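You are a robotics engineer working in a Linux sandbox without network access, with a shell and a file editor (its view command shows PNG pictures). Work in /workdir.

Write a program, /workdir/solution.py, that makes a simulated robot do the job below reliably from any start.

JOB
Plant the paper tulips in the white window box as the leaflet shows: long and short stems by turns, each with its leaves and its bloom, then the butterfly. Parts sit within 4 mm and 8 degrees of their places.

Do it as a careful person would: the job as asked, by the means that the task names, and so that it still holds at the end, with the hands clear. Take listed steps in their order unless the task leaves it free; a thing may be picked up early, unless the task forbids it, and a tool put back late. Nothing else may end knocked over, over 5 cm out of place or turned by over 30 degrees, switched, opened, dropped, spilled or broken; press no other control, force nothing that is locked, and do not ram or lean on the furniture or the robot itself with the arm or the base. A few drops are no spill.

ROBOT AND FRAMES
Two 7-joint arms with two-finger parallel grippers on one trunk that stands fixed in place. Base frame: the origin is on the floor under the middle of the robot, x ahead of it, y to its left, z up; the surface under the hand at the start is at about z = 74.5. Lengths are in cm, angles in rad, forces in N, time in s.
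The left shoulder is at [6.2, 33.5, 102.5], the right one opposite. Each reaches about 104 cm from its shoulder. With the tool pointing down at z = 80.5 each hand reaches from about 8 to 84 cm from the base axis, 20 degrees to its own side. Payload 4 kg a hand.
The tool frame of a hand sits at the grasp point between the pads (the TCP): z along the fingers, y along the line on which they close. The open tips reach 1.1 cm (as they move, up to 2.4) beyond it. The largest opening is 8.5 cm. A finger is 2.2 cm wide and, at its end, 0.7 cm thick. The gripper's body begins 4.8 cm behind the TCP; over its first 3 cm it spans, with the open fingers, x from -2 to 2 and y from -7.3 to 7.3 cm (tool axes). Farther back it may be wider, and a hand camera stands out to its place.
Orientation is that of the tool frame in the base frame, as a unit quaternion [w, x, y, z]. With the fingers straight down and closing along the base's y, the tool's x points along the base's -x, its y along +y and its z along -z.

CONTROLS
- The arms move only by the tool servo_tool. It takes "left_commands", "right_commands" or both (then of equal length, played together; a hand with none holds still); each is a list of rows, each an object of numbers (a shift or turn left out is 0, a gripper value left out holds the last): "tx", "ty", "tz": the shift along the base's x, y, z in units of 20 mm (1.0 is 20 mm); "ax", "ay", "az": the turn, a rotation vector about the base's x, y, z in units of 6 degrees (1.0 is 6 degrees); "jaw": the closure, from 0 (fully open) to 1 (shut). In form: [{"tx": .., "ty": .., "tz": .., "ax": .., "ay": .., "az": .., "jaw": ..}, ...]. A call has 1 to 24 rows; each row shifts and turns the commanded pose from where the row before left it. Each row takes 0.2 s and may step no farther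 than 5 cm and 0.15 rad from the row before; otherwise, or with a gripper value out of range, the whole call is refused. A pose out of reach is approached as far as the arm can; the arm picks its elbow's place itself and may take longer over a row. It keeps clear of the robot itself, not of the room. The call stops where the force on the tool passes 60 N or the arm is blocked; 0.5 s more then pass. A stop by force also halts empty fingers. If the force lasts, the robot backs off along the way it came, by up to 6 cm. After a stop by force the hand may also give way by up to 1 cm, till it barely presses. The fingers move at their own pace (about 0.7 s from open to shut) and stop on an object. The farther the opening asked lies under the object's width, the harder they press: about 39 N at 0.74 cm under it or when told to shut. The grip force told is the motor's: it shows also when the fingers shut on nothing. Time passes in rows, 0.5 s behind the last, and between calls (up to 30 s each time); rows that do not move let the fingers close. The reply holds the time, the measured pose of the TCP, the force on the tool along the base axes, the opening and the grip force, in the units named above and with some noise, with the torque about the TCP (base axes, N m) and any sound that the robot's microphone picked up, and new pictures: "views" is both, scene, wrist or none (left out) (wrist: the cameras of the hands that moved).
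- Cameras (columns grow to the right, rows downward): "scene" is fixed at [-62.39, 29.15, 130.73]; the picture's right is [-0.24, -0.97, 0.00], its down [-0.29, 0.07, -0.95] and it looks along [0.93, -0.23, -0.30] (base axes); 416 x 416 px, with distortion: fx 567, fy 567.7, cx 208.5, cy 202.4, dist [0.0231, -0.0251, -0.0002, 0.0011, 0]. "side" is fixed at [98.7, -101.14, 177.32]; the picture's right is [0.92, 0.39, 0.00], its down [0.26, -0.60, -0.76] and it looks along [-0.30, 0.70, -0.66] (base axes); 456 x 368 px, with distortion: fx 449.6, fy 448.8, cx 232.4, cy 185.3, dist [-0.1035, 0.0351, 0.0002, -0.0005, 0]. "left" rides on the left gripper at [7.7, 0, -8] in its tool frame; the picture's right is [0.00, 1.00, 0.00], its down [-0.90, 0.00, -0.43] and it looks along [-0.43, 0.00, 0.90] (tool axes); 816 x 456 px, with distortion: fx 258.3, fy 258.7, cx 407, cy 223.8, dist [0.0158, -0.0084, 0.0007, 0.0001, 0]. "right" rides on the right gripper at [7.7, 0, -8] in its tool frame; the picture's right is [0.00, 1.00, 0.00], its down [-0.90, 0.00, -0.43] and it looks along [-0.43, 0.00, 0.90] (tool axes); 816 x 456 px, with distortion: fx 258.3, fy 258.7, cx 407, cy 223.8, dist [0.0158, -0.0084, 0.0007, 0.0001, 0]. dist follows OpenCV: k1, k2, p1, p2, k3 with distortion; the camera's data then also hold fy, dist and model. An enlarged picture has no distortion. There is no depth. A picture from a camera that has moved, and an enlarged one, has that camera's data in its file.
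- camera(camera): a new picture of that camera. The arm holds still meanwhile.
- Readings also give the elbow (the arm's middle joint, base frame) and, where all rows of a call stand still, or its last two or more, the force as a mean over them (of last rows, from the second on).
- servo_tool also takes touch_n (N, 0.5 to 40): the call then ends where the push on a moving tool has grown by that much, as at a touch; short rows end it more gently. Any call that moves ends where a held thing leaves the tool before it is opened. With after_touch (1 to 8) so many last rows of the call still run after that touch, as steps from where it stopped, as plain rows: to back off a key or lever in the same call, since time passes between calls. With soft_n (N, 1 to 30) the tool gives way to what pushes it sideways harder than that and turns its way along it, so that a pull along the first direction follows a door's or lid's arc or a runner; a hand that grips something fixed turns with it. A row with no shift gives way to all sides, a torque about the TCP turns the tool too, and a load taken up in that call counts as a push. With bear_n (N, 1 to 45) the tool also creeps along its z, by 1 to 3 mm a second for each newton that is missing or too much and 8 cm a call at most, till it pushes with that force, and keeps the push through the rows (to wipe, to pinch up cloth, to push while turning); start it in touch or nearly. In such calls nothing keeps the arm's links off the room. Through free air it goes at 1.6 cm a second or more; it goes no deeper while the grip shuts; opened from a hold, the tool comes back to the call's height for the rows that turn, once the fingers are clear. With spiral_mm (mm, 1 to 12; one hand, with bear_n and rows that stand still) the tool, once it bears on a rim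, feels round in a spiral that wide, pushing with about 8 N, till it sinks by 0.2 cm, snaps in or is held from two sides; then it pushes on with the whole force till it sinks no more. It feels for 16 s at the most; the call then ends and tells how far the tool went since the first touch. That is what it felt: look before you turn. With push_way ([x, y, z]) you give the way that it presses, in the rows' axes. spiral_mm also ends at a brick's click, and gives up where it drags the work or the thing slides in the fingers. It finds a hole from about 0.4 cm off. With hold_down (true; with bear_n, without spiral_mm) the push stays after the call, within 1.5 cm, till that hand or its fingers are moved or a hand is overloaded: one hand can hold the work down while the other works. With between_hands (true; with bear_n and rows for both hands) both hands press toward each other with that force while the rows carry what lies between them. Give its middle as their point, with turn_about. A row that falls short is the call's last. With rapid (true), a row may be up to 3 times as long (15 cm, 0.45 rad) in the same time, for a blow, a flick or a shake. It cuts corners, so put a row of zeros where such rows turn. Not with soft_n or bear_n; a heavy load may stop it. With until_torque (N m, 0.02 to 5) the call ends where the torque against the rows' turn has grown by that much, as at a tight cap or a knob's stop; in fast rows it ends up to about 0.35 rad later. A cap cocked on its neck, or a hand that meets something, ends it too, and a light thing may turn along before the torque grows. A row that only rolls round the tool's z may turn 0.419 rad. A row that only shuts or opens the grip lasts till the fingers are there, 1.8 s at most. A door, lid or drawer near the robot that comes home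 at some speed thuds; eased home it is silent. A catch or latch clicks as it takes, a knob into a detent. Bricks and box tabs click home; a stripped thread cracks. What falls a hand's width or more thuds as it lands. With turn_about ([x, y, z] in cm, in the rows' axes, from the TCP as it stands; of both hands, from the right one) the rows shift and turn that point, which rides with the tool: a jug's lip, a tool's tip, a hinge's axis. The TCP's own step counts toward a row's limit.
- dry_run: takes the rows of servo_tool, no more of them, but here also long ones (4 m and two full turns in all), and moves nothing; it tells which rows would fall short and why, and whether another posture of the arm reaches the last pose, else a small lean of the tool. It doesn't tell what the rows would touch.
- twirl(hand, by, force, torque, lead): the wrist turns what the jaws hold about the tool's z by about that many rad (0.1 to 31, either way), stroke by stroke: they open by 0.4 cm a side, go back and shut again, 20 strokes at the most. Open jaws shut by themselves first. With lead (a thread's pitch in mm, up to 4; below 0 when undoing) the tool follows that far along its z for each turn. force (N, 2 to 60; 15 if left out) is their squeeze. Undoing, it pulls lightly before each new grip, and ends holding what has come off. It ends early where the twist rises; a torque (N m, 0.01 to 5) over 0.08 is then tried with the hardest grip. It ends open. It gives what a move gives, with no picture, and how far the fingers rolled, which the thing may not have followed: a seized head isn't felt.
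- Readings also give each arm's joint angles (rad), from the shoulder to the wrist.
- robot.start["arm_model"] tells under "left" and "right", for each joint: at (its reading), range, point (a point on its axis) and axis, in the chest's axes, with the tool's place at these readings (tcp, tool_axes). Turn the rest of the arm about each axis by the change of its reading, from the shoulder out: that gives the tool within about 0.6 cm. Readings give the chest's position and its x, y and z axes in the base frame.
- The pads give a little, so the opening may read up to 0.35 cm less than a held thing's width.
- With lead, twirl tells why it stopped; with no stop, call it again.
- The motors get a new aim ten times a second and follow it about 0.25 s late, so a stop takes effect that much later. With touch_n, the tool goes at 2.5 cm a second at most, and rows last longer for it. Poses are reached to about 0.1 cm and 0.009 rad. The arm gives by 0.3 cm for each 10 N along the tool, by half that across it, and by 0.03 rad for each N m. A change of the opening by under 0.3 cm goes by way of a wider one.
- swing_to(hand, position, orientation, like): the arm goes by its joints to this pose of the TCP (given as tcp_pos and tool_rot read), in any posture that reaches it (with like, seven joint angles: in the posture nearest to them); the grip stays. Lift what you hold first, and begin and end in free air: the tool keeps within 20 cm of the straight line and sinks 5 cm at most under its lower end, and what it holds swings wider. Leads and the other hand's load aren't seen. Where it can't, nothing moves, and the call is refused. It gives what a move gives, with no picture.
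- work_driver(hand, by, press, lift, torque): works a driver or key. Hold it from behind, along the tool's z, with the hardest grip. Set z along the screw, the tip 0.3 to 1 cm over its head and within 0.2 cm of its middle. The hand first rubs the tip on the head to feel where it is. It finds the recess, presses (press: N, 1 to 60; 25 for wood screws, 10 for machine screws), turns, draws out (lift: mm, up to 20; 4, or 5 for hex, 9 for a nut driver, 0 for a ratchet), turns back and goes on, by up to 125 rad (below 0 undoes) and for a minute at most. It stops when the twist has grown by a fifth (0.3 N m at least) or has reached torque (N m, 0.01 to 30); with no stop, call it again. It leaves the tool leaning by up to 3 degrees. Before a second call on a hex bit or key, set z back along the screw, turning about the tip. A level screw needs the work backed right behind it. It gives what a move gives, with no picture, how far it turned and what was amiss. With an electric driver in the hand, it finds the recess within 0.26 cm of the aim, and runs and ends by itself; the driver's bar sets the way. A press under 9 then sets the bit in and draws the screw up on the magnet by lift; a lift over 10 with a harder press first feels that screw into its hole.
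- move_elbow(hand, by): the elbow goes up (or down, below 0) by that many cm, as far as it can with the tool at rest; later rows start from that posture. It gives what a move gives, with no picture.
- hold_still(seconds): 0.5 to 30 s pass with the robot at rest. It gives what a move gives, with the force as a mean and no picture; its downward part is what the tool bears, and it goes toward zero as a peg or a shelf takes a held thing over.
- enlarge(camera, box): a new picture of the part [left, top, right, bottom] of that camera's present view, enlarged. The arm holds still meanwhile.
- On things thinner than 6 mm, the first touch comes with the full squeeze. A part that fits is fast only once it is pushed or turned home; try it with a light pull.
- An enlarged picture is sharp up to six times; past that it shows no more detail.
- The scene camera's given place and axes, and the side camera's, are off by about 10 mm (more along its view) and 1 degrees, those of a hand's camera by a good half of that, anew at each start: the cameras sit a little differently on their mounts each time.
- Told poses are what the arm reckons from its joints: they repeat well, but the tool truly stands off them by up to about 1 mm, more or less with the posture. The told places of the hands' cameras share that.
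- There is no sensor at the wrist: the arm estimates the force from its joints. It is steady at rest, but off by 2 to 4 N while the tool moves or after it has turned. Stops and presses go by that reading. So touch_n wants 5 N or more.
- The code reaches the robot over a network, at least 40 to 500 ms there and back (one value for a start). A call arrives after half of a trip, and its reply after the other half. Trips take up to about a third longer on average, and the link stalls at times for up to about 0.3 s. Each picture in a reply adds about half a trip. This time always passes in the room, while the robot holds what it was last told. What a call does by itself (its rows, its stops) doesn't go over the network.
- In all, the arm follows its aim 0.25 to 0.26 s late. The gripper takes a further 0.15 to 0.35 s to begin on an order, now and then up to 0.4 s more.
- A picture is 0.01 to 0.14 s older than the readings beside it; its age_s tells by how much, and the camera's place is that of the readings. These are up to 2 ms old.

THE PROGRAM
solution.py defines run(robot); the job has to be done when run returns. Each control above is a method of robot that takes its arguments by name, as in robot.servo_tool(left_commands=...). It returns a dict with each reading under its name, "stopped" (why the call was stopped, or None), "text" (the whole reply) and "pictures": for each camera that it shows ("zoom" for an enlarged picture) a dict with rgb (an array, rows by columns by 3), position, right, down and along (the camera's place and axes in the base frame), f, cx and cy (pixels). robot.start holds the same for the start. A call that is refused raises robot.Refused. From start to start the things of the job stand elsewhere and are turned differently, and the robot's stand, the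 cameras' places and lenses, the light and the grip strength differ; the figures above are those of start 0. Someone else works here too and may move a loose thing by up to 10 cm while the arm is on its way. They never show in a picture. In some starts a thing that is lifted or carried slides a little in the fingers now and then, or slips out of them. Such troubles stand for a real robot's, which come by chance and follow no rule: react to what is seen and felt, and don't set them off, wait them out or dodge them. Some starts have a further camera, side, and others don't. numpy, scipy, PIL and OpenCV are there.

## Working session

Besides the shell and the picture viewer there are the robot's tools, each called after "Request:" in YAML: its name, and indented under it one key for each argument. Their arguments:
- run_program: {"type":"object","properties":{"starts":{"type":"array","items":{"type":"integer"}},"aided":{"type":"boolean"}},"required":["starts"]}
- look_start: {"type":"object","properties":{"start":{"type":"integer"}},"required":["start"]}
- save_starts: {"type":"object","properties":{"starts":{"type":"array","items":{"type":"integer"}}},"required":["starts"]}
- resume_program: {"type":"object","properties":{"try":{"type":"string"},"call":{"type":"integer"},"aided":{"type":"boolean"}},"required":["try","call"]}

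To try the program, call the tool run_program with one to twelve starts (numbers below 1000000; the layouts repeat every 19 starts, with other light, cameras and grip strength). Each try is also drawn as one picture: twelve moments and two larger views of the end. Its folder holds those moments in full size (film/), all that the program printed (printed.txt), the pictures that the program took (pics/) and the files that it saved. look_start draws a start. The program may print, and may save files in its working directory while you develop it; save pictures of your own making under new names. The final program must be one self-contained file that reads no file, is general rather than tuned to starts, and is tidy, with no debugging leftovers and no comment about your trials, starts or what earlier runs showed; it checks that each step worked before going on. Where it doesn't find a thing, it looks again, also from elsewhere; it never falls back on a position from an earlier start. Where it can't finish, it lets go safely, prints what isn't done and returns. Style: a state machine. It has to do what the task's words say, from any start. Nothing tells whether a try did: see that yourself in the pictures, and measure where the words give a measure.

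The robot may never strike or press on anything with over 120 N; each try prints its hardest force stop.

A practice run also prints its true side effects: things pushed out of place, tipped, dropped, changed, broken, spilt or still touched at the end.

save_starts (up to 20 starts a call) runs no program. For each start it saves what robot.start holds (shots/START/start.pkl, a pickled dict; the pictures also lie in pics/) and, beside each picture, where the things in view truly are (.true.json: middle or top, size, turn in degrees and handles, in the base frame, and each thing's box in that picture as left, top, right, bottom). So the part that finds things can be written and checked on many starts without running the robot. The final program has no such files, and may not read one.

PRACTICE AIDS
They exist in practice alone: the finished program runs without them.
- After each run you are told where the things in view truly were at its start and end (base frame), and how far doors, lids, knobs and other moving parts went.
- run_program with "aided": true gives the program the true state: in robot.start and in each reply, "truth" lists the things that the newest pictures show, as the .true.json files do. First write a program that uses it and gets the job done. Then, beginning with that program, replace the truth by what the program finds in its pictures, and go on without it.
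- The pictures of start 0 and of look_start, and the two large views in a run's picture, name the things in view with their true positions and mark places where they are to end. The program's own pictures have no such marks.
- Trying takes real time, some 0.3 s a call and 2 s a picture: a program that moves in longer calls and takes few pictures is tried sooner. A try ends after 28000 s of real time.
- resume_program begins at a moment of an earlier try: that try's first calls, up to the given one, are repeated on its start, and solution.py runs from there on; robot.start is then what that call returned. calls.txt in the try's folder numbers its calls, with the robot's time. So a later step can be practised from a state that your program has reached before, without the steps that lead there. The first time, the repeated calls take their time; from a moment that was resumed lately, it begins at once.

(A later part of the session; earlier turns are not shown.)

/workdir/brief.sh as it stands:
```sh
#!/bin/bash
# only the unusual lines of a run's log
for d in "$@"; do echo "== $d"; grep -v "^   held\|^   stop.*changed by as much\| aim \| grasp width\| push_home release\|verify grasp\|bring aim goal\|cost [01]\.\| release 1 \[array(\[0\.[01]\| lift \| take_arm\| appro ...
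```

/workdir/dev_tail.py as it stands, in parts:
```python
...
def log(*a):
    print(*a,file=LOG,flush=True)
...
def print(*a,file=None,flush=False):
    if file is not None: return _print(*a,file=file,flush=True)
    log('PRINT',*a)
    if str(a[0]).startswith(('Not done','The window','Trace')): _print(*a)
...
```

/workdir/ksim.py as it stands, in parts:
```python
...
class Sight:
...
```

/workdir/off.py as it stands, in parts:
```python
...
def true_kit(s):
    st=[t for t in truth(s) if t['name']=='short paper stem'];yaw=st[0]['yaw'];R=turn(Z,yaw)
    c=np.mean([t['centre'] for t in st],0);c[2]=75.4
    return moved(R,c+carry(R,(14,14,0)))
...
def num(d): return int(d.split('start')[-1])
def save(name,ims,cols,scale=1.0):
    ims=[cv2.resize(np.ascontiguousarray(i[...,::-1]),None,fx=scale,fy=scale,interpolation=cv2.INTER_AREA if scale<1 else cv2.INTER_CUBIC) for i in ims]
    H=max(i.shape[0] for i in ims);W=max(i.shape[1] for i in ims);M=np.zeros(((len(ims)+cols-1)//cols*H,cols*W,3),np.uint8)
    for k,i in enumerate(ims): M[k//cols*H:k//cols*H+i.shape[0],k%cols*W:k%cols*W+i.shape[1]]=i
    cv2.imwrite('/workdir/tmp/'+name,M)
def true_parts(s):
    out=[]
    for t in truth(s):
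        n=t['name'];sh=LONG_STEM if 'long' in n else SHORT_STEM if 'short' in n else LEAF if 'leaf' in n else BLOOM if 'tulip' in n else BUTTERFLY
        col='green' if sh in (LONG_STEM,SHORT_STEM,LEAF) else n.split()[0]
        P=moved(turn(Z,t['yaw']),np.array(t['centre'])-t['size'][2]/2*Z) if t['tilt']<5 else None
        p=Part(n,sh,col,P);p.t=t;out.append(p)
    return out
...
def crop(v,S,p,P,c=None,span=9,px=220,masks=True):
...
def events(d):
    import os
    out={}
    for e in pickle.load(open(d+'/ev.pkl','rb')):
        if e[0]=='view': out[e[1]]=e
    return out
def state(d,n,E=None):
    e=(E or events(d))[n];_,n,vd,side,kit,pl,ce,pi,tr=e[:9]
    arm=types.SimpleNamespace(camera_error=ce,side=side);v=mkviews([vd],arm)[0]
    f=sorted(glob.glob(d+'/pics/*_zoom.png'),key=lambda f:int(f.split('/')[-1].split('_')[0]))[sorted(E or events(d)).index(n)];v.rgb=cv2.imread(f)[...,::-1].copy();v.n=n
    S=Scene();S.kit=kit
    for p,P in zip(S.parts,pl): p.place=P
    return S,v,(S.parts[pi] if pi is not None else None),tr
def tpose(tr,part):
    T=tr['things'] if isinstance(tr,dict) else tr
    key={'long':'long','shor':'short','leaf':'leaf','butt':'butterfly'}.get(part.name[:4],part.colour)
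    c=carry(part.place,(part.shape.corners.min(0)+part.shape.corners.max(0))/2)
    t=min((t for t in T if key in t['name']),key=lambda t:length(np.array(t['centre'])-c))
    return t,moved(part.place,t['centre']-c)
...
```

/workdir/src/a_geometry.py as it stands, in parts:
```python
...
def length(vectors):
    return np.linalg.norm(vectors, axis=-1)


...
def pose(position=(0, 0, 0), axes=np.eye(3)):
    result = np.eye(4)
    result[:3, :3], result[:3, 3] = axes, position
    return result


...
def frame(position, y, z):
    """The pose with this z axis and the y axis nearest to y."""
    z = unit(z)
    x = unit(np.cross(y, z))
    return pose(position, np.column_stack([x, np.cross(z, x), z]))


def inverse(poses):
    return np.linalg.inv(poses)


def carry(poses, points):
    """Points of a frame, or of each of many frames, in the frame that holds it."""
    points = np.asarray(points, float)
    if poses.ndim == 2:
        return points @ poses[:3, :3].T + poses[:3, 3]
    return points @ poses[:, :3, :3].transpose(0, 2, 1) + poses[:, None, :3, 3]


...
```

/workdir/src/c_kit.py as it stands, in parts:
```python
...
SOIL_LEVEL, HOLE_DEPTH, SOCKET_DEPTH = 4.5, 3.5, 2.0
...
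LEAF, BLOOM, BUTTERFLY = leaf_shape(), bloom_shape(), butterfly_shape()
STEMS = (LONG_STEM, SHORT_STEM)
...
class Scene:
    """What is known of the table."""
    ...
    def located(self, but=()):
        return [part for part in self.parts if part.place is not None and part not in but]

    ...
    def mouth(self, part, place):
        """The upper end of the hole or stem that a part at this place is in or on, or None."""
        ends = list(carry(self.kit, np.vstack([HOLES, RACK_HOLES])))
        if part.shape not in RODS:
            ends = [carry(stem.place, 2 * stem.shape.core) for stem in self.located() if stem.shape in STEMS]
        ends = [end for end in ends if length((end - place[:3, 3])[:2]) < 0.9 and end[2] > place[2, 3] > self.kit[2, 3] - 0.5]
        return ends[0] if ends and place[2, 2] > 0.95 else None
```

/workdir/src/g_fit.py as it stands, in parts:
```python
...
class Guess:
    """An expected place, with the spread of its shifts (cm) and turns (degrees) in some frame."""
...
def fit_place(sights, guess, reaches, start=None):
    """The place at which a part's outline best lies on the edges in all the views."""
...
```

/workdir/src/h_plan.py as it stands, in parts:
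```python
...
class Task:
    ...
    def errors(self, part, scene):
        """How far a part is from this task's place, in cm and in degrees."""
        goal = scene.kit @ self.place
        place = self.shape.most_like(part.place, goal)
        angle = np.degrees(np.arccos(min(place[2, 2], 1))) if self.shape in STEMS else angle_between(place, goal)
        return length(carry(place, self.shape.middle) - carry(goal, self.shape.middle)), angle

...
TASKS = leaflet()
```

```bash
cd /workdir; W=150 ./brief.sh runs/015_start9 runs/015_start10 runs/015_start12 runs/015_start13 | grep -v "choose.*cost" | head -150
```

```text
== runs/015_start9
7 85s survey missing [] kit [60.7  -5.18 75.43] -45.02 cam [-0.   -0.11  0.45] [ 0.15 -0.66  0.14] cpu 70
215 515s release 1 [] err [ 0.13 -0.16  0.01] tilt 0.1/0 yaw 70/-110.0 
263 642s release 1 [] err [-0.2   0.09  0.01] tilt 84.5/85 yaw -91/-88.0 
266 642s choose -> inspect [('leaf pair', array([ -7. , -16.5,   1.1]))] 
266 655s inspect missing [] 
288 725s release 1 [] err [ 0.08 -0.02  0.  ] tilt 0.1/0 yaw -48/-48.0 
360 860s release 1 [array([0.21, 0.39])] err [ 0.05 -0.12  0.22] tilt 0.4/0 yaw -45/134.0 
409 950s release 1 [array([0.22, 0.94])] err [ 0.05 -0.09  0.24] tilt 0.8/0 yaw 45/-136.0 
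453 1059s release 1 [] err [ 0.04 -0.   -0.04] tilt 1.8/1 yaw -165/15.0 
479 1117s choose -> finish [] 
PRINT The window box is planted.
== runs/015_start10
   noway 0 10
   noway 1 10
   noway 2 10
   noway 3 10
5 99s survey SETBACK too few views of the holes
PRINT survey: too few views of the holes
39 212s survey missing [] kit [44.42 -1.61 75.33] -90.07 cam [0.35 0.7  0.66] [ 0.09  0.28 -0.  ] cpu 63
140 348s choose -> inspect [('pink bloom', array([ 31.6, -17.8,   2.4]))] 
140 377s inspect missing [] 
214 494s choose -> inspect [('long stem', array([ 0. , -0.1,  9.1]))] 
214 518s inspect missing [] 
310 707s release 1 [] err [ 0.13  0.12 -0.17] tilt 84.3/85 yaw -40/139.0 
313 707s choose -> inspect [('leaf pair', array([37. , -0.5,  1. ]))] 
313 737s inspect missing [] 
339 798s release 1 [] err [ 0.23 -0.01 -0.1 ] tilt 0.2/0 yaw 90/-92.0 
365 843s choose -> inspect [('long stem', array([22.1, -0. ,  9.1])), ('short stem', array([ 5.5, -0. ,  7.5]))] 
365 856s inspect missing [] 
387 889s insert try_again left [-0.05 -0.02  2.8 ] f [-1.3  0.1 -0.8] 
PRINT the yellow bloom did not go home
406 910s release 1 [array([0.26, 1.9 ])] err [ 0.12 -0.16  0.18] tilt 1.7/0 yaw -89/180.0 
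431 954s release 1 [array([0.24, 0.92])] err [ 0.11 -0.3   0.14] tilt 0.8/0 yaw 90/-90.0 
455 1001s release 1 [array([0.44, 6.67])] err [ 0.51  0.31 -0.13] tilt 1.8/0 yaw 174/90.0 
458 1001s choose -> inspect [('red bloom', array([-0.3,  0.3, 17.4]))] 
458 1024s inspect missing [] 
512 1106s release 1 [array([0.54, 1.9 ])] err [0.17 0.18 0.37] tilt 1.6/0 yaw -179/-90.0 
515 1106s choose -> inspect [('orange bloom', array([21.7,  0.1, 17.9]))] 
515 1129s inspect missing [] 
543 1192s release 1 [array([ 0.19, 44.25])] err [ 0.17 -0.26 -0.07] tilt 0.5/2 yaw 46/-133.0 
546 1192s choose -> inspect [('butterfly', array([27.5, -0.4,  8. ]))] 
546 1219s inspect missing [] 
578 1256s choose -> finish [] 
PRINT The window box is planted.
== runs/015_start12
5 64s survey missing [] kit [60.74 16.02 75.41] -45.05 cam [ 0.21  0.45 -0.08] [-0.01  0.05  0.17] cpu 64
212 425s release 1 [] err [ 0.07 -0.07  0.  ] tilt 0.1/0 yaw -18/162.0 
248 512s release 1 [] err [ 0.11 -0.1   0.  ] tilt 0.1/0 yaw -49/131.0 
310 606s release 1 [array([0.25, 0.39])] err [ 0.05 -0.12  0.24] tilt 0.4/0 yaw -45/134.0 
334 643s release 1 [array([0.21, 0.53])] err [ 0.08 -0.13  0.2 ] tilt 0.2/0 yaw -45/-45.0 
356 683s release 1 [array([0.24, 0.35])] err [ 0.05 -0.13  0.23] tilt 0.3/0 yaw -135/45.0 
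379 716s release 1 [array([0.2 , 0.65])] err [ 0.02 -0.09  0.2 ] tilt 0.6/0 yaw 135/-45.0 
403 782s release 1 [] err [ 0.2  -0.17 -0.08] tilt 5.6/3 yaw -122/60.0 
407 787s verify choose err [ 0.16 -0.14 -0.06] tilt 5.0/3 yaw -122/60.0 
408 787s choose -> inspect [('butterfly', array([-13.2, -16.1,   6.9]))] 
408 799s inspect missing [] 
429 831s insert try_again left [ 0.12 -0.23  4.27] f [-1.5  0.8  0.4] 
PRINT the butterfly did not go home
445 850s choose -> finish [] 
PRINT The window box is planted.
== runs/015_start13
5 80s survey missing ['butterfly'] kit [60.56 -5.1  75.41] -45.03 cam [0.19 0.19 0.8 ] [ 0.28  0.56 -0.3 ] cpu 69
35 80s choose -> hunt [] 
35 137s hunt missing [] cpu 11
PRINT lift: the leaf pair does not show in the fingers
   refused 232 swing_to it found no way there; nothing moved
   refused 233 swing_to it found no way there; nothing moved
243 532s release 1 [] err [-0.05 -0.14 -0.02] tilt 0.1/0 yaw 162/-18.0 
279 617s release 1 [] err [-0.33  0.02 -0.04] tilt 84.0/85 yaw 139/138.0 
282 617s choose -> inspect [('leaf pair', array([ -6. , -10.6,   1.1]))] 
282 638s inspect missing [] 
305 694s release 1 [] err [-0.03  0.04 -0.  ] tilt 0.1/0 yaw -170/-169.0 
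329 731s choose -> inspect [('butterfly', array([-15.4,   1.1,   3. ]))] 
329 750s inspect missing [] 
363 789s verify choose err [-0.13 -0.02  0.05] tilt 0.1/0 yaw 90/-90.0 
364 789s choose -> inspect [('butterfly', array([-15.4,   1.1,   3. ]))] 
364 803s inspect missing [] 
   refused 408 swing_to it found no way there; nothing moved
   refused 409 swing_to it found no way there; nothing moved
   refused 411 swing_to it found no way there; nothing moved
   refused 413 swing_to it found no way there; nothing moved
   refused 415 swing_to it found no way there; nothing moved
   refused 416 swing_to it found no way there; nothing moved
   noway 0 416
474 988s grasp SETBACK the fingers did not close on the butterfly
PRINT grasp: the fingers did not close on the butterfly
479 991s choose -> inspect [('butterfly', array([-15.3,   1.1,   3. ]))] 
479 1002s inspect missing [] 
504 1064s release 0 [] err [-0.06  0.42 -0.04] tilt 8.0/2 yaw 15/-165.0 
507 1064s choose -> inspect [('butterfly', array([-15. ,  -5.9,   7. ]))] 
507 1072s inspect missing [] 
   refused 529 swing_to it found no way there; nothing moved
540 1131s choose -> finish [] 
PRINT The window box is planted.
```

```bash
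cd /workdir; W=170 ./brief.sh runs/015_start8 | head -70; cat ed.py
```

```text
== runs/015_start8
6 84s survey missing [] kit [ 60.62 -12.26  75.36] -44.95 cam [0.19 0.12 0.52] [-0.42  0.28  0.18] cpu 69
85 209s insert try_again left [0.13 0.02 4.31] f [1.8 2.8 0.6] 
PRINT the long stem did not go home
166 346s choose leaf pair [45.  16.4  2.8] cost 2.3 right w 2.55 tilt 54 az 57 
189 386s choose leaf pair [23.6  6.8  2.8] cost 7.0 right w 0.7 tilt 21 az -1 cpu 60
209 457s release 1 [] err [ 0.15 -0.11 -0.03] tilt 0.1/0 yaw 40/-140.0 
237 506s choose leaf pair [47.  -0.7  2.8] cost 7.1 right w 0.7 tilt 35 az 51 cpu 59
255 570s release 1 [] err [-0.05  0.03 -0.03] tilt 0.0/0 yaw 131/-49.0 
282 607s choose leaf pair [ 54.4 -18.9  -0.6] cost 19.5 right w 0.7 tilt 33 az 31 cpu 27
296 665s release 1 [] err [-0.27  0.12 -0.12] tilt 84.1/85 yaw -85/-87.0 
299 665s choose -> inspect [('leaf pair', array([-6. , -9.5,  1. ]))] 
299 692s inspect missing [] 
309 692s choose leaf pair [-5.6 -9.5  1.5] cost 7.4 right w 0.7 tilt 24 az 161 cpu 27
324 749s release 1 [] err [ 0.14 -0.17 -0.03] tilt 0.2/0 yaw -18/-18.0 
328 755s verify choose err [ 0.14 -0.17 -0.03] tilt 0.2/0 yaw -18/-18.0 
329 755s choose -> inspect [('leaf pair', array([-5.9, -9.5,  2.8]))] 
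329 780s inspect missing [] 
401 896s release 1 [array([0.24, 0.96])] err [-0.06 -0.08  0.19] tilt 0.8/0 yaw 46/-45.0 
404 896s choose -> inspect [('long stem', array([22.1, -0. ,  9.1]))] 
404 907s inspect missing [] 
453 980s release 1 [array([0.32, 0.99])] err [-0.06 -0.14  0.28] tilt 0.9/0 yaw 45/-45.0 
477 1018s release 1 [array([0.45, 1.49])] err [-0.1  -0.52 -0.04] tilt 1.0/0 yaw 44/-46.0 
480 1018s choose -> inspect [('orange bloom', array([22.1, -0.4, 17.4]))] 
480 1030s inspect missing [] 
488 1037s verify choose err [-0.05 -0.29  0.25] tilt 3.4/0 yaw 133/-46.0 
489 1037s choose -> inspect [('orange bloom', array([22. , -0.2, 17.7]))] 
489 1048s inspect missing [] 
515 1083s release 1 [array([0.5 , 1.32])] err [-0.18 -0.51  0.2 ] tilt 1.0/0 yaw 136/-45.0 
518 1083s choose -> inspect [('orange bloom', array([22.2, -0.4, 17.7]))] 
518 1093s inspect missing ['orange bloom'] 
525 1093s choose -> hunt [] 
525 1124s hunt missing ['orange bloom'] cpu 4
536 1124s choose -> hunt [] 
536 1145s hunt missing [] cpu 4
557 1172s insert try_again left [-0.16 -0.43  2.77] f [ 1.2  0.2 -0.2] 
PRINT the orange bloom did not go home
568 1188s release 1 [array([0.52, 2.23])] err [-0.19 -0.48  0.28] tilt 1.3/0 yaw -133/-45.0 
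571 1188s choose -> inspect [('orange bloom', array([22.2, -0.4, 17.7]))] 
571 1200s inspect missing [] 
579 1205s verify choose err [-0.14 -0.45  0.3 ] tilt 1.0/0 yaw 136/-45.0 
580 1205s choose -> inspect [('orange bloom', array([22.2, -0.4, 17.8]))] 
580 1215s inspect missing ['orange bloom'] 
587 1215s choose -> hunt [] 
587 1233s hunt missing ['orange bloom'] cpu 4
596 1233s choose -> hunt [] 
596 1266s hunt missing [] cpu 5
608 1266s choose butterfly [  2.2 -19.8   0.7] cost 9.7 right w 0.8 tilt 8 az -80 cpu 18
625 1322s release 0 [] err [-0.07  0.56 -0.06] tilt 8.2/0 yaw 15/-165.0 
628 1322s choose -> inspect [('butterfly', array([-15.1,  -5.9,   7. ]))] 
628 1350s inspect missing [] 
   refused 652 swing_to it found no way there; nothing moved
   refused 653 swing_to it found no way there; nothing moved
   refused 655 swing_to it found no way there; nothing moved
667 1414s choose -> finish [] 
PRINT The window box is planted.
def sub(f,a,b,n=1):
    f='/workdir/'+f;s=open(f).read();assert s.count(a)>=1,(f,a);open(f,'w').write(s.replace(a,b) if n==0 else s.replace(a,b,n))
def cut(f,a,b,new):
    f='/workdir/'+f;s=open(f).read();i=s.index(a);j=s.index(b,i) if b else len(s);open(f,'w').write(s[:i]+new+s[j:])
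```

```bash
cd /workdir; cat > t40.py <<'E'
from off import *
for d in sorted(glob.glob('runs/01[45]_*')):
    s=num(d);E=events(d);K=true_kit(s)
    last={}
    for n in sorted(E):
        tr=E[n][8]
        if not tr: continue
        T=tr['things'] if isinstance(tr,dict) else tr
        for t in T:
            c=carry(inverse(K),t['centre'])
            if abs(c[1])<1 and -1<c[0]<29 and c[2]>6: last[(t['name'][:5],round(c[0]/5.5))]=(c,t['tilt'])
    print(d,'kit err',(inverse(K)@E[max(E)][4])[:3,3])
    print('  stems',*['%5.2f,%5.2f'%(c[0]-5.5*k[1],c[1]) for k,(c,t) in sorted(last.items(),key=lambda i:i[0][1]) if k[0][:4] in('long','shor')],sep=' | ')
    print('  bloom',*['%5.2f,%5.2f,%.2f'%(c[0]-5.5*k[1],c[1],c[2]) for k,(c,t) in sorted(last.items(),key=lambda i:i[0][1]) if k[0][:4] not in('long','shor','leaf','blue','pape','butt')],sep=' | ')
E
OMP_NUM_THREADS=1 python t40.py
```

```text
runs/014_start0 kit err [-0.03  0.08  0.04]
  stems | -0.03, 0.04 | -0.02, 0.04 | -0.00, 0.04 | -0.06,-0.03 | -0.04,-0.03
  bloom | -0.03, 0.04,17.50 | -0.02, 0.04,14.50 | -0.00, 0.04,17.50 |  0.01, 0.04,14.50 | -0.04, 0.11,17.50
runs/014_start11 kit err [-0.02 -0.01  0.07]
  stems |  0.00, 0.00 |  0.00, 0.00 |  0.00, 0.00 |  0.00,-0.00 |  0.00, 0.10
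  bloom |  0.00, 0.00,17.50 |  0.00, 0.00,14.50 |  0.00, 0.00,17.50 |  0.00,-0.00,14.50 |  0.00, 0.10,17.50
runs/014_start14 kit err [-0.08  0.03  0.02]
  stems |  0.00, 0.10 |  0.00, 0.10 | -0.10, 0.10 |  0.00, 0.10 |  0.00,-0.00
  bloom |  0.00, 0.10,17.50 |  0.00, 0.00,14.50 |  0.00, 0.10,14.50 | -0.10, 0.10,17.50
runs/014_start15 kit err [-0.13  0.08 -0.13]
  stems | -0.03, 0.04 | -0.02, 0.04 | -0.00, 0.04 | -0.13, 0.04 | -0.11, 0.04
  bloom |  0.04, 0.11,17.50 | -0.02, 0.04,14.50 | -0.07,-0.03,17.50 | -0.13, 0.04,14.50 | -0.11, 0.04,17.50
runs/014_start16 kit err [-0.17  0.03  0.03]
  stems | -0.07, 0.00 |  0.02, 0.07 | -0.04, 0.00 | -0.02, 0.00 | -0.01, 0.00
  bloom | -0.07, 0.00,17.50 |  0.02, 0.07,14.50 | -0.11, 0.07,17.50 | -0.02, 0.00,14.50 | -0.01, 0.00,17.50
runs/014_start4 kit err [-0.07 -0.02  0.02]
  stems |  0.07, 0.14 |  0.02, 0.21 | -0.02, 0.28 | -0.01, 0.28
  bloom |  0.00, 0.07,17.50 |  0.02, 0.21,14.50 |  0.12, 0.14,14.50 | -0.08, 0.07,17.50
runs/015_start10 kit err [ 0.11  0.22 -0.07]
  stems |  0.00, 0.00 |  0.00, 0.00 |  0.00, 0.10 |  0.00,-0.00 |  0.00, 0.10
  bloom |  0.10, 0.00,17.50 |  0.00, 0.10,14.50 |  0.10, 0.10,17.50 | -0.10,-0.00,14.50 |  0.00,-0.00,17.50
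runs/015_start12 kit err [0.12 0.01 0.01]
  stems | -0.03,-0.03 | -0.02,-0.03 | -0.00,-0.03 |  0.01,-0.03 |  0.03,-0.03
  bloom | -0.03,-0.03,17.50 | -0.09, 0.04,14.50 | -0.00,-0.03,17.50 |  0.01,-0.03,14.50 |  0.03,-0.03,17.50
runs/015_start13 kit err [-0.1  -0.03  0.01]
  stems |  0.00,-0.07 | -0.05, 0.00 | -0.04, 0.00 | -0.02, 0.00 | -0.01, 0.00
  bloom |  0.07, 0.00,17.50 | -0.05, 0.00,14.50 | -0.04, 0.00,17.50 | -0.02, 0.00,14.50 | -0.01, 0.00,17.50
runs/015_start4 kit err [-0.07 -0.02  0.02]
  stems | -0.07, 0.00 |  0.09, 0.00 |  0.03,-0.07 | -0.02, 0.00 |  0.06,-0.07
  bloom |  0.00,-0.07,17.50 |  0.02, 0.07,14.50 |  0.03,-0.07,17.50 |  0.06,-0.07,17.50
runs/015_start8 kit err [ 0.02 -0.07 -0.04]
  stems |  0.04, 0.04 | -0.02,-0.03 | -0.00,-0.03 | -0.06, 0.04 | -0.04, 0.04
  bloom | -0.03, 0.11,17.50 |  0.05, 0.04,14.50 | -0.07, 0.04,17.50 | -0.06, 0.04,14.50 |  0.03,-0.03,17.50
runs/015_start9 kit err [0.06 0.02 0.03]
  stems | -0.07, 0.00 |  0.02, 0.07 | -0.04, 0.00 | -0.02, 0.00 | -0.01, 0.00
  bloom | -0.07, 0.00,17.50 |  0.02, 0.07,14.50 | -0.04, 0.00,17.50 | -0.02, 0.00,14.50 | -0.01, 0.00,17.50
```

```bash
cd /workdir; cat src/f_box.py | sed -n 40,102p; cat > t41.py <<'E'
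from off import *
d=sys.argv[1];s=num(d);E=events(d);K=true_kit(s);prev=None
for n in sorted(E):
    pl=E[n][5];kit=E[n][4]
    if kit is None: continue
    S=Scene();row=[]
    for p,P in zip(S.parts,pl):
        if p.shape in STEMS and P is not None:
            top=carry(inverse(kit)@P,2*p.shape.core)
            if abs(top[1])<1.5 and top[2]>8 and top[0]>-2: row.append((top[0],'%5.2f %5.2f %5.2f'%(top[0]-5.5*round(top[0]/5.5),top[1],top[2])))
    row=[r[1] for r in sorted(row)]
    if row!=prev: print(n,' | '.join(row))
    prev=row
E
OMP_NUM_THREADS=1 python t41.py runs/015_start8;OMP_NUM_THREADS=1 python t41.py runs/015_start4; OMP_NUM_THREADS=1 python t41.py runs/015_start10
```

```text
    scale = view.focal / depth
    half = int((reach + 1.0) * scale) + 2
    if not view.contains(pixel, half):
        return None
    corner = np.round(pixel).astype(int) - half
    patch = view.rgb[corner[1]:corner[1] + 2 * half + 1, corner[0]:corner[0] + 2 * half + 1].astype(np.float32)
    shade = cv2.GaussianBlur(patch.mean(2), (0, 0), 0.6)
    rim = carry(pose(hole), round_piece((0.5, 0)))
    spread = np.cov((view.project(rim)[0] - pixel).T, bias=True) * 2
    offsets = np.indices(shade.shape)[::-1].reshape(2, -1).T

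    def radii(middle):
        away = offsets - middle
        return np.sqrt((away @ np.linalg.inv(spread) * away).sum(1)).reshape(shade.shape)

    smooth = cv2.GaussianBlur(shade, (0, 0), 0.25 * scale)
    contrast = smooth / (cv2.GaussianBlur(np.minimum(shade, np.median(shade)), (0, 0), 0.9 * scale) + 1)
    middle = offsets[np.where(length(offsets - half) < reach * scale, contrast.ravel(), 9).argmin()].astype(float)
    for _ in range(4):
        radius = radii(middle)
        ring, core = shade[(radius > 1.35) & (radius < 1.9)], shade[radius < 0.6]
        if len(core) < 3 or np.median(core) > 0.75 * np.median(ring):
            return None
        ground, dark = np.median(ring), np.median(core)
        weights = np.clip(2 * (ground - shade) / (ground - dark) - 0.5, 0, 1) * (radius < 1.45)
        middle = weights.ravel() @ offsets / weights.sum()
    fill = weights.sum() / (np.pi * np.sqrt(np.linalg.det(spread)))
    plain = np.percentile(np.abs(ring - ground), 90) < 0.6 * (ground - dark)
    return corner + middle if plain and 0.5 < fill < 1.4 else None


def calibrate(arm, views, kit, holes, kit_is_known):
    """Fits the camera's true seat on the hand to the holes in the views. Returns the kit's frame, fitted too."""
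    def unpack(values):
        place = twisted(kit, np.r_[values[6:9], 0, 0, values[9]], kit[:3, 3])
        return twisted(np.eye(4), values[:6], np.zeros(3)), place

    def misses(values):
        error, place = unpack(values)
        result = [values / np.r_[[0.6] * 3, [0.012] * 3, kit_spread, [0.03] * 3 * len(views)]]
        for view, slack, found in zip(views, values[10:].reshape(-1, 3), sightings):
            camera = moved(view.told @ error, slack)
            result += [(view.project(carry(place, hole), camera)[0] - pixel) / 0.25 for hole, pixel in found]
        return np.concatenate(result)

    kit_spread = (0.04, 0.04, 0.04, 0.001) if kit_is_known else (3, 3, 0.15, 0.1)
    values, place = np.zeros(10 + 3 * len(views)), kit
    for reach in (2.0, 0.8, 0.4):
        pixels = [[(hole, hole_pixel(view, carry(place, hole), reach)) for hole in holes] for view in views]
        sightings = [[(hole, pixel) for hole, pixel in row if pixel is not None] for row in pixels]
        sightings = [found if len(found) >= 3 else [] for found in sightings]
        if sum(map(bool, sightings)) < 4:
            raise Setback("too few views of the holes")
        fit = least_squares(misses, values, loss="soft_l1", f_scale=1.5)
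        values = fit.x
        arm.camera_error, place = unpack(values)
    if np.median(np.abs(fit.fun[len(values):])) > 2:
        arm.camera_error = np.eye(4)
        raise Setback("the views of the holes disagree")
    arm.calibrated = True
    return kit if kit_is_known else place


9 
46  0.00  0.03 24.02
54  0.08 -0.06 17.04
56  0.05 -0.08 17.00
65  0.05 -0.08 17.00 |  0.03 -0.03 23.97
72  0.05 -0.08 17.00 |  0.09  0.02 17.06
74  0.05 -0.08 17.00 | -0.02 -0.10 17.00
85  0.05 -0.08 17.00 | -0.02 -0.10 17.00 | -0.01 -0.01 24.00
92  0.05 -0.08 17.00 | -0.02 -0.10 17.00 |  0.08  0.04 24.02
103  0.05 -0.08 17.00 | -0.02 -0.10 17.00 |  0.15  0.13 16.98
105  0.05 -0.08 17.00 | -0.02 -0.10 17.00 |  0.04 -0.05 17.00
114  0.05 -0.08 17.00 | -0.06  0.01 20.97 | -0.02 -0.10 17.00 |  0.04 -0.05 17.00
121  0.05 -0.08 17.00 |  0.08 -0.05 14.11 | -0.02 -0.10 17.00 |  0.04 -0.05 17.00
123  0.05 -0.08 17.00 | -0.04 -0.11 14.01 | -0.02 -0.10 17.00 |  0.04 -0.05 17.00
132  0.05 -0.08 17.00 | -0.04 -0.11 14.01 | -0.02 -0.10 17.00 | -0.07 -0.07 21.02 |  0.04 -0.05 17.00
142  0.05 -0.08 17.00 | -0.04 -0.11 14.01 | -0.02 -0.10 17.00 | -0.02  0.02 14.04 |  0.04 -0.05 17.00
144  0.05 -0.08 17.00 | -0.04 -0.11 14.01 | -0.02 -0.10 17.00 | -0.05 -0.07 14.01 |  0.04 -0.05 17.00
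413  0.05 -0.08 17.00 | -0.04 -0.11 14.01 | -0.02 -0.10 17.00 | -0.05 -0.07 14.01 |  0.23 -0.40 17.05
8 
45 -0.00 -0.02 23.98
53  0.02 -0.04 17.01
55 -0.01 -0.12 17.00
65 -0.01 -0.12 17.00 | -0.02 -0.02 23.98
73 -0.01 -0.12 17.00 | -0.02  0.04 17.00
75 -0.01 -0.12 17.00 |  0.02  0.03 17.00
84 -0.01 -0.12 17.00 |  0.02  0.03 17.00 | -0.04 -0.07 24.00
92 -0.01 -0.12 17.00 |  0.02  0.03 17.00 |  0.03  0.13 17.02
94 -0.01 -0.12 17.00 |  0.02  0.03 17.00 |  0.30  0.25 16.99
103 -0.01 -0.12 17.00 | -0.04  0.01 21.10 |  0.02  0.03 17.00 |  0.30  0.25 16.99
110 -0.01 -0.12 17.00 |  0.08  0.01 14.03 |  0.02  0.03 17.00 |  0.30  0.25 16.99
112 -0.01 -0.12 17.00 |  0.01 -0.05 14.00 |  0.02  0.03 17.00 |  0.30  0.25 16.99
121 -0.01 -0.12 17.00 |  0.01 -0.05 14.00 |  0.02  0.03 17.00 |  0.01 -0.06 21.01 |  0.30  0.25 16.99
129 -0.01 -0.12 17.00 |  0.01 -0.05 14.00 |  0.02  0.03 17.00 |  0.09  0.05 14.00 |  0.30  0.25 16.99
131 -0.01 -0.12 17.00 |  0.01 -0.05 14.00 |  0.02  0.03 17.00 | -0.08  0.02 14.01 |  0.30  0.25 16.99
224 -0.01 -0.12 17.00 |  0.01 -0.05 14.00 |  0.28  0.44 16.98 | -0.08  0.02 14.01 | -0.38  0.46 17.02
327 -0.01 -0.12 17.00 |  0.01 -0.05 14.00 | -0.41 -0.04 17.01 | -0.08  0.02 14.01 | -0.38  0.46 17.02
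8 
92 -0.04 -0.04 23.98
99 -0.07  0.04 17.11
101  0.07 -0.14 17.01
110  0.07 -0.14 17.01 |  0.10  0.02 24.05
118  0.07 -0.14 17.01 |  0.07  0.06 17.05
120  0.07 -0.14 17.01 | -0.20  0.17 16.98
129  0.07 -0.14 17.01 | -0.20  0.17 16.98 |  0.01 -0.03 24.02
140  0.07 -0.14 17.01 | -0.20  0.17 16.98 | -0.04  0.12 17.05
143  0.07 -0.14 17.01 | -0.20  0.17 16.98 |  0.14 -0.07 17.00
162  0.07 -0.14 17.01 |  0.00 -0.03 20.98 | -0.20  0.17 16.98 |  0.14 -0.07 17.00
173  0.07 -0.14 17.01 | -0.06  0.03 14.13 | -0.20  0.17 16.98 |  0.14 -0.07 17.00
175  0.07 -0.14 17.01 |  0.07 -0.11 14.01 | -0.20  0.17 16.98 |  0.14 -0.07 17.00
184  0.07 -0.14 17.01 |  0.07 -0.11 14.01 | -0.20  0.17 16.98 |  0.03 -0.03 21.05 |  0.14 -0.07 17.00
193  0.07 -0.14 17.01 |  0.07 -0.11 14.01 | -0.20  0.17 16.98 | -0.00  0.04 14.07 |  0.14 -0.07 17.00
195  0.07 -0.14 17.01 |  0.07 -0.11 14.01 | -0.20  0.17 16.98 |  0.11 -0.03 14.01 |  0.14 -0.07 17.00
227 -0.32  0.42 17.04 |  0.07 -0.11 14.01 | -0.20  0.17 16.98 |  0.11 -0.03 14.01 |  0.14 -0.07 17.00
377 -0.32  0.42 17.04 |  0.07 -0.11 14.01 | -0.20  0.17 16.98 |  0.11 -0.03 14.01 | -0.44  0.11 16.96
```

```bash
cd /workdir; cat > t42.py <<'E'
from off import *
import re
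res={}
for d in sorted(glob.glob('runs/01[45]_*')):
    s=num(d);E=events(d);K=true_kit(s)
    for l in open(d+'/log.txt'):
        m=re.match(r'(\d+) \d+s release \d+ \[array',l)
        if not m: continue
        n=min(k for k in E if k>int(m[1]));S,v,p,tr=state(d,n,E)
        if p.shape in STEMS: continue
        for q in S.located():
            if q.shape in STEMS and S.mouth(q,q.place) is not None: q.place=pose(S.mouth(q,q.place)-HOLE_DEPTH*Z)
        task=min((t for t in TASKS if t.name==p.name),key=lambda t:t.errors(p,S)[0]);G=S.kit@task.place
        t,_=tpose(tr,p)
        def err(P):
            dy=(np.degrees(np.arctan2(P[1,0],P[0,0]))-t['yaw']+45)%90-45
            return P[2,3]-G[2,3],dy
        res.setdefault((p.shape is LEAF,p.shape is BLOOM,'hold'),[]).append(err(p.place))
        si=[Sight(v,p,p.place,S)]
        for sp,ti in((0.005,0.1),(0.03,0.5),(0.08,2),(0.3,2)):
            P=p.place
            for reaches in ((0.9, 0.7, 0.5, 0.4), (0.3, 0.2, 0.15, 0.15)):
                g=frame((*G[:2,3],P[2,3]),P[:3,1],Z)
                P=fit_place(si,Guess(g,g,(sp,sp,1,ti,ti,40)),reaches)
            res.setdefault((p.shape is LEAF,p.shape is BLOOM,str(sp)),[]).append(err(P))
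for k,r in sorted(res.items()):
    r=np.array(r);print(k,len(r),'z mean %.2f sd %.2f max %.2f'%(r[:,0].mean(),r[:,0].std(),abs(r[:,0]).max()),' yaw sd %.1f max %.1f'%(r[:,1].std(),abs(r[:,1]).max()))
E
OMP_NUM_THREADS=1 timeout 550 python t42.py
```

```text
(False, False, '0.005') 15 z mean -0.01 sd 0.05 max 0.10  yaw sd 3.0 max 8.1
(False, False, '0.03') 15 z mean 0.01 sd 0.04 max 0.07  yaw sd 1.1 max 2.2
(False, False, '0.08') 15 z mean 0.04 sd 0.05 max 0.16  yaw sd 1.4 max 3.5
(False, False, '0.3') 15 z mean 0.04 sd 0.05 max 0.17  yaw sd 1.4 max 3.4
(False, False, 'hold') 15 z mean 0.04 sd 0.05 max 0.12  yaw sd 1.4 max 4.4
(False, True, '0.005') 59 z mean 0.07 sd 0.11 max 0.41  yaw sd 1.4 max 7.5
(False, True, '0.03') 59 z mean 0.08 sd 0.10 max 0.38  yaw sd 0.7 max 2.4
(False, True, '0.08') 59 z mean 0.11 sd 0.09 max 0.32  yaw sd 0.5 max 1.3
(False, True, '0.3') 59 z mean 0.13 sd 0.09 max 0.31  yaw sd 0.4 max 1.2
(False, True, 'hold') 59 z mean 0.04 sd 0.04 max 0.14  yaw sd 0.4 max 1.2
(True, False, '0.005') 60 z mean -0.01 sd 0.20 max 1.18  yaw sd 2.1 max 8.5
(True, False, '0.03') 60 z mean 0.00 sd 0.19 max 1.07  yaw sd 1.3 max 6.2
(True, False, '0.08') 60 z mean 0.02 sd 0.16 max 1.04  yaw sd 0.9 max 6.1
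(True, False, '0.3') 60 z mean 0.03 sd 0.11 max 0.78  yaw sd 0.6 max 4.0
(True, False, 'hold') 60 z mean 0.02 sd 0.12 max 0.87  yaw sd 0.9 max 4.8
```

```bash
cd /workdir; W=200 ./brief.sh runs/015_start4 | head -60; ls *.py; sed -n 1,200p ksim.py | head -120
```

```text
== runs/015_start4
5 82s survey missing [] kit [60.59  1.98 75.42] -45.05 cam [ 0.34  0.2  -0.35] [-0.36 -0.12  0.34] cpu 68
177 396s verify choose err [ 1.57 -1.33 -1.25] tilt 55.9/0 yaw -129/47.0 
178 396s choose -> inspect [('leaf pair', array([ 51.7, -14.4,   0.9]))] 
178 410s inspect missing [] 
PRINT lift: the leaf pair does not show in the fingers
PRINT aim: the leaf pair does not show in the fingers
PRINT aim: the leaf pair does not show in the fingers
212 474s release 0 [array([0.9, 0.8])] err [ 3.53 -3.89  0.88] tilt 0.1/0 yaw -44/135.0 
215 474s choose -> inspect [('long stem', array([11. ,  0. ,  9.1])), ('long stem', array([22.1,  0.1,  9. ])), ('leaf pair', array([10.8, -0.2,  8.1]))] 
215 490s inspect missing [] 
222 490s choose leaf pair [37.4  6.7  2.8] cost 6.9 right w 0.7 tilt 48 az 92 cpu 29
237 553s release 1 [] err [0.05 0.1  0.01] tilt 0.1/0 yaw 162/-18.0 
265 602s choose leaf pair [47.3 15.1  2.7] cost 4.1 right w 2.55 tilt 67 az 69 
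283 665s release 1 [] err [-0.07  0.05  0.03] tilt 0.0/0 yaw -79/-79.0 
313 712s choose -> inspect [('long stem', array([11.1,  0.2,  9. ]))] 
313 738s inspect missing [] 
325 738s choose SETBACK no way to fetch a leaf pair
PRINT choose: no way to fetch a leaf pair
350 780s choose SETBACK no way to fetch a purple bloom
PRINT choose: no way to fetch a purple bloom
   refused 367 swing_to it found no way there; nothing moved
404 885s release 1 [array([0.72, 1.48])] err [-0.27  0.3   0.67] tilt 1.5/0 yaw 45/134.0 
407 885s choose -> inspect [('pink bloom', array([10.7, -0. , 18.1]))] 
407 906s inspect missing [] 
431 938s insert try_again left [0.12 0.64 2.8 ] f [ 0.9 -0.2 -1.7] 
PRINT the orange bloom did not go home
470 994s release 1 [array([0.65, 0.63])] err [-0.02  0.71 -0.24] tilt 0.1/0 yaw -134/-45.0 
473 994s choose -> inspect [('orange bloom', array([21.6,  0.5, 17.2]))] 
473 1024s inspect missing [] 
486 1024s choose orange bloom [22.  -0.1 17.5] cost 9.4 right w 3.55 tilt 16 az 87 cpu 5
487 1034s verify choose err [-0.09  0.06 -0.02] tilt 104.1/0 yaw -45/-45.0 
488 1034s choose -> inspect [('orange bloom', array([22. , -0.1, 17.5]))] 
488 1048s inspect missing ['orange bloom'] 
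495 1048s choose -> hunt [] 
495 1089s hunt missing ['orange bloom'] cpu 6
508 1089s choose -> hunt [] 
508 1126s hunt missing [] cpu 6
522 1132s verify choose err [-0.01  0.56 -0.32] tilt 1.6/0 yaw -133/-45.0 
523 1132s choose -> inspect [('orange bloom', array([21.7,  0.4, 17.1]))] 
523 1151s inspect missing ['orange bloom'] 
533 1151s choose -> hunt [] 
533 1188s hunt missing ['orange bloom'] cpu 4
546 1188s choose -> hunt [] 
546 1211s hunt missing ['orange bloom'] cpu 5
555 1211s choose -> hunt [] 
555 1229s hunt missing [] cpu 5
564 1229s choose butterfly [-12.   15.2   0.7] cost 11.6 right w 0.8 tilt 38 az 30 cpu 20
582 1295s release 1 [] err [-0.03  0.02 -0.04] tilt 4.5/3 yaw -136/45.0 
611 1347s choose -> finish [] 
PRINT Not done: leaf pair at hole 5, purple bloom at hole 4
dev_tail.py
dev_tail1.py
e1.py
e2.py
e3.py
ed.py
ksim.py
lib0.py
mont.py
off.py
solution.py
t1.py
t10.py
t11.py
t12.py
t13.py
t14.py
t15.py
t16.py
t17.py
t18.py
t19.py
t2.py
t20.py
t21.py
t22.py
t23.py
t24.py
t25.py
t26.py
t27.py
t28.py
t29.py
t3.py
t30.py
t31.py
t32.py
t33.py
t34.py
t35.py
t4.py
t40.py
t41.py
t42.py
t5.py
t6.py
t7.py
t8.py
t9.py
tri.py
"""Kinematic stand-in: the real planner and state machine, perfect perception."""
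exec(open('/workdir/off.py').read())
import traceback
def world(s):
    out=[]
    for p in true_parts(s):
        t=p.t
        if p.place is None:
            R=turn(Z,t['yaw']+180)@(turn(X,-t['tilt']) if p.shape is BUTTERFLY else turn(Y,t['tilt']))
            if p.shape is LEAF and R[:3,2]@true_kit(s)[:3,0]<0: R=turn(Z,180)@R
            p.place=moved(R,np.array(t['centre'])-carry(R,(p.shape.corners.min(0)+p.shape.corners.max(0))/2))
        out.append(p)
    return out
class Refused(Exception): pass
class Fake:
    Refused=Refused
    def __init__(s,n):
        s.start=pickle.load(open(f'/workdir/shots/{n%19}/start.pkl','rb'));s.t=0;s.held=None;s.swings=0;s.log=[]
        s.j={h:np.array(s.start[h+'_joint angles']) for h in SHOULDERS};s.w={h:8.52 for h in SHOULDERS}
        s.cmd={h:arm_frames(h,s.j[h])[0] for h in SHOULDERS};s.start=s.reply();s.min=(9,);s.truth={};s.carry=[]
    def reply(s,stopped=None):
        R={'stopped':stopped}
        for h in SHOULDERS:
            T=arm_frames(h,s.j[h])[0];x,y,z,w=Rotation.from_matrix(T[:3,:3]).as_quat()
            R.update({h+'_tool_rot':[w,x,y,z],h+'_tcp_pos':T[:3,3],h+'_joint angles':s.j[h],h+'_grip_width':s.w[h],h+'_wrist_force':[0,0,0]})
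        return R
    def check(s,h,tools):
        if JOB.scene.kit is None or not s.truth: return
        tools=np.array(tools);free=STATE[0] not in('grasp','lift','insert','push_home','set_down','release','try_again','put_down','nudge')
        S=Scene();S.kit=JOB.scene.kit
        for p,q in zip(S.parts,JOB.scene.parts): p.place=None if (s.held and q is s.held[0]) or (not free and q is JOB.part) else s.truth.get(q)
        g=S.obstacles().hand_gap(tools,s.w[h],carry(s.held[1],s.held[0].shape.points) if s.held and free else None).min()
        if g<s.min[0]: s.min=(round(float(g),2),STATE[0],JOB.route and JOB.part.name)
        if s.held:
            s.truth[s.held[0]]=tools[-1]@s.held[1]
            if free: s.carry+=list(carry(inverse(S.kit),carry(tools@s.held[1],[s.held[0].shape.middle])[:,0]))
    def servo_tool(s,left_commands=None,right_commands=None,touch_n=None):
        h='left' if left_commands else 'right';tools=[];stopped=None
        for r in left_commands or right_commands:
            s.t+=0.2;g=lambda k:r.get(k,0);T=s.cmd[h];step=np.r_[2*g('tx'),2*g('ty'),2*g('tz'),np.radians(6)*np.array([g('ax'),g('ay'),g('az')])]
            assert length(step[:3])<=5 and length(step[3:])<=.15
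            if 'jaw' in r:
                w=(1-r['jaw'])*FULL_OPENING
                if STATE[0]=='grasp': s.held=(JOB.part,JOB.pick.grip.lining_up@inverse(T)@s.truth[JOB.part]);w=JOB.pick.grip.width
                elif s.held:
                    s.truth[s.held[0]]=(JOB.station.settling if JOB.station else np.eye(4))@T@s.held[1];s.held=None
                s.w[h]=w
            T=twisted(T,step,T[:3,3])
            if touch_n and s.held and STATE[0] in('push_home','set_down') and step[2]<0 and (T@s.held[1])[2,3]<JOB.spot[2,3]-.01:
                T=moved(T,(JOB.spot[2,3]-(T@s.held[1])[2,3])*Z);stopped='touch'
            for G in straight_path([s.cmd[h],T],1.5)[1:]:
                j=s.j[h].copy()
                for _ in range(25):
                    tool,axes,points=arm_frames(h,j);e=np.r_[(G[:3,3]-tool[:3,3])/100,rotation_between(tool,G)]
                    if length(e*(5,5,5,1,1,1))<.0003: break
                    J=np.vstack([np.cross(axes,tool[:3,3]-points).T/100,axes.T]);d=J.T@np.linalg.solve(J@J.T+1e-5*np.eye(6),e)
                    j=np.clip(j+d/max(1,np.abs(d).max()/.2),JOINT_LOW,JOINT_HIGH)
                s.j[h]=j;tools.append(arm_frames(h,j)[0])
            s.cmd[h]=T
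            if stopped: break
        if length(tools[-1][:3,3]-s.cmd[h][:3,3])>.5: s.log.append('short in '+STATE[0])
        s.cmd[h]=tools[-1];s.t+=.8;s.check(h,tools);return s.reply(stopped)
    def swing_to(s,hand,position,orientation,like):
        tools=np.array([arm_frames(hand,j)[0] for j in np.linspace(s.j[hand],like,25)]);p=tools[:,:3,3]
        if p[:,2].min()<min(p[0,2],p[-1,2])-5: s.log.append('refused');raise Refused('sinks')
        s.j[hand]=np.array(like);s.cmd[hand]=tools[-1];s.t+=3;s.swings+=1;s.check(hand,tools);return s.reply()
class FakeView:
    def __init__(s,arm): s.tool,s.opening=arm.tool,arm.width
Arm.photograph=lambda s,points=None:FakeView(s)
def find_kit(v): return true_kit(N)
def calibrate(arm,views,kit,holes,kit_is_known): arm.calibrated=True;return kit
def look(arm,scene,held=None):
    for p in scene.located(): p.sights=[1]
    return FakeView(arm)
def reconsider(scene,views):
    if not RB.truth:
        W=world(N)
        for p in scene.parts:
            q=next(q for q in W if q.shape is p.shape and q.colour==p.colour);W.remove(q);RB.truth[p]=q.place
        SETUP(JOB,RB)
    for p in scene.parts: p.place,p.doubted,p.sights=RB.truth[p],False,[1]
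def align_camera(*a): pass
def refit(part,place,sights,scene): return RB.truth[part]
def fit_held(view,part,scene): return RB.truth[part]@twisted(np.eye(4),RNG.normal(size=6)*(.05,.05,.05,.01,.01,.01),part.shape.core)
def fit_gripped(view,part,scene): return RB.truth[part]
def hole_pixel(*a): return None
class Sight:
    def __init__(s,*a): pass
    def tally(s,*a): return Tally(9,0,1)
STATE=[''];OUT=[];NW=[]
def kp(J,p): return carry(inverse(J.scene.kit),p).round().astype(int)
def desc(J,T):
    z=J.scene.kit[:3,:3].T@T[:3,2];return 't%d a%d'%(np.degrees(np.arccos(np.clip(-z[2],-1,1))),np.degrees(np.arctan2(z[1],z[0])))
_tr=Arm.travel
def travel(self,goal,obstacles,opening=None,load=None,then=()):
    st=(0,self.side,self.tool,self.joints,self.width,goal,obstacles.solids.blocks,obstacles.points,opening,load,then)
    try: _tr(self,goal,obstacles,opening,load,then)
    except NoWay: OUT.append('  NOWAY%d %s'%(len(NW),STATE[0]));NW.append(st);raise
Arm.travel=travel
def wrap(name):
    f=getattr(Job,name)
    def g(J):
        STATE[0]=name;nx=f(J)
        if name=='grasp':
            k=J.pick;J.npick+=1
            if k.cost>3 or VERB: OUT.append('  pick %s%s %s c%.1f w%.1f %s%s'%(J.part.name,kp(J,J.part.middle),k.arm.side[0],k.cost,k.grip.width,desc(J,k.tool),'' if J.route.goal else ' CLEAR'))
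        if name=='bring' and J.station is not J.route.goal: OUT.append('    -> %s%s up%.1f %s'%('ORIGIN' if J.station is J.pick.station else '',kp(J,J.spot[:3,3]),J.spot[2,2],desc(J,J.spot@inverse(J.hold))))
        return nx
    g.__name__=name;setattr(Job,name,g)
for _n in 'clear_hands find_box survey inspect hunt choose take_arm approach verify grasp lift bring aim insert push_home try_again set_down put_down release recover finish nudge'.split():
    if hasattr(Job,_n): wrap(_n)
VERB=False
def simulate(n,setup=lambda J,R:None,seed=0,tag=''):
    global N,RB,JOB,SETUP,RNG
    N,SETUP,RNG=n,setup,np.random.default_rng(seed);OUT.clear();NW.clear();t0=time.process_time();RB=Fake(n);JOB=Job(RB);JOB.npick=0
    import io,contextlib;buf=io.StringIO()
    with contextlib.redirect_stdout(buf):
        try: JOB.run()
        except Exception: print(traceback.format_exc()[-900:])
    c=np.array(RB.carry).reshape(-1,3);off=((c[:,0]<-24)|(c[:,1]<-23)&(c[:,0]<53)).mean() if len(c) else 0
```

```bash
cd /workdir; cat > t43.py <<'E'
from off import *
d='runs/015_start4';E=events(d);print([n for n in sorted(E) if n<215])
S0,v,p,tr=state(d,min(n for n in E if n>177),E)
S1,_,_,_=state(d,min(n for n in E if n>192),E)
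k=S0.parts.index(p);p=S1.parts[k]
T=[q for q in true_parts(4) if q.shape is LEAF and q.place is not None];P=min(T,key=lambda q:length(q.middle-p.middle)).place
print(carry(inverse(S0.kit),P[:3,3]))
ims=[];ims2=[]
for n in sorted(E):
    if 8<=n<40 or 177<=n<196:
        S,v,_,_=state(d,n,E);v.arm.camera_error=E[178][6] if 178 in E else S1 and E[min(m for m in E if m>177)][6]
        a=crop(v,S1,p,P,masks=False,span=7)
        if a is not None:
            cv2.putText(a,str(n),(2,210),0,.5,(0,0,255),2);ims.append(np.vstack([a,crop(v,S1,p,p.place,c=carry(P,LEAF.middle),masks=True,span=7)]))
save('a.png',ims,len(ims),0.8)
E
OMP_NUM_THREADS=1 timeout 550 python t43.py
```

```text
[5, 8, 10, 12, 14, 16, 21, 24, 26, 28, 30, 32, 34, 36, 42, 45, 53, 55, 62, 65, 73, 75, 81, 84, 92, 94, 100, 103, 110, 112, 118, 121, 129, 131, 135, 138, 141, 152, 156, 160, 163, 168, 176, 178, 181, 183, 185, 187, 193, 201, 202, 208, 209]
[ 50.21 -14.5   -0.92]
```

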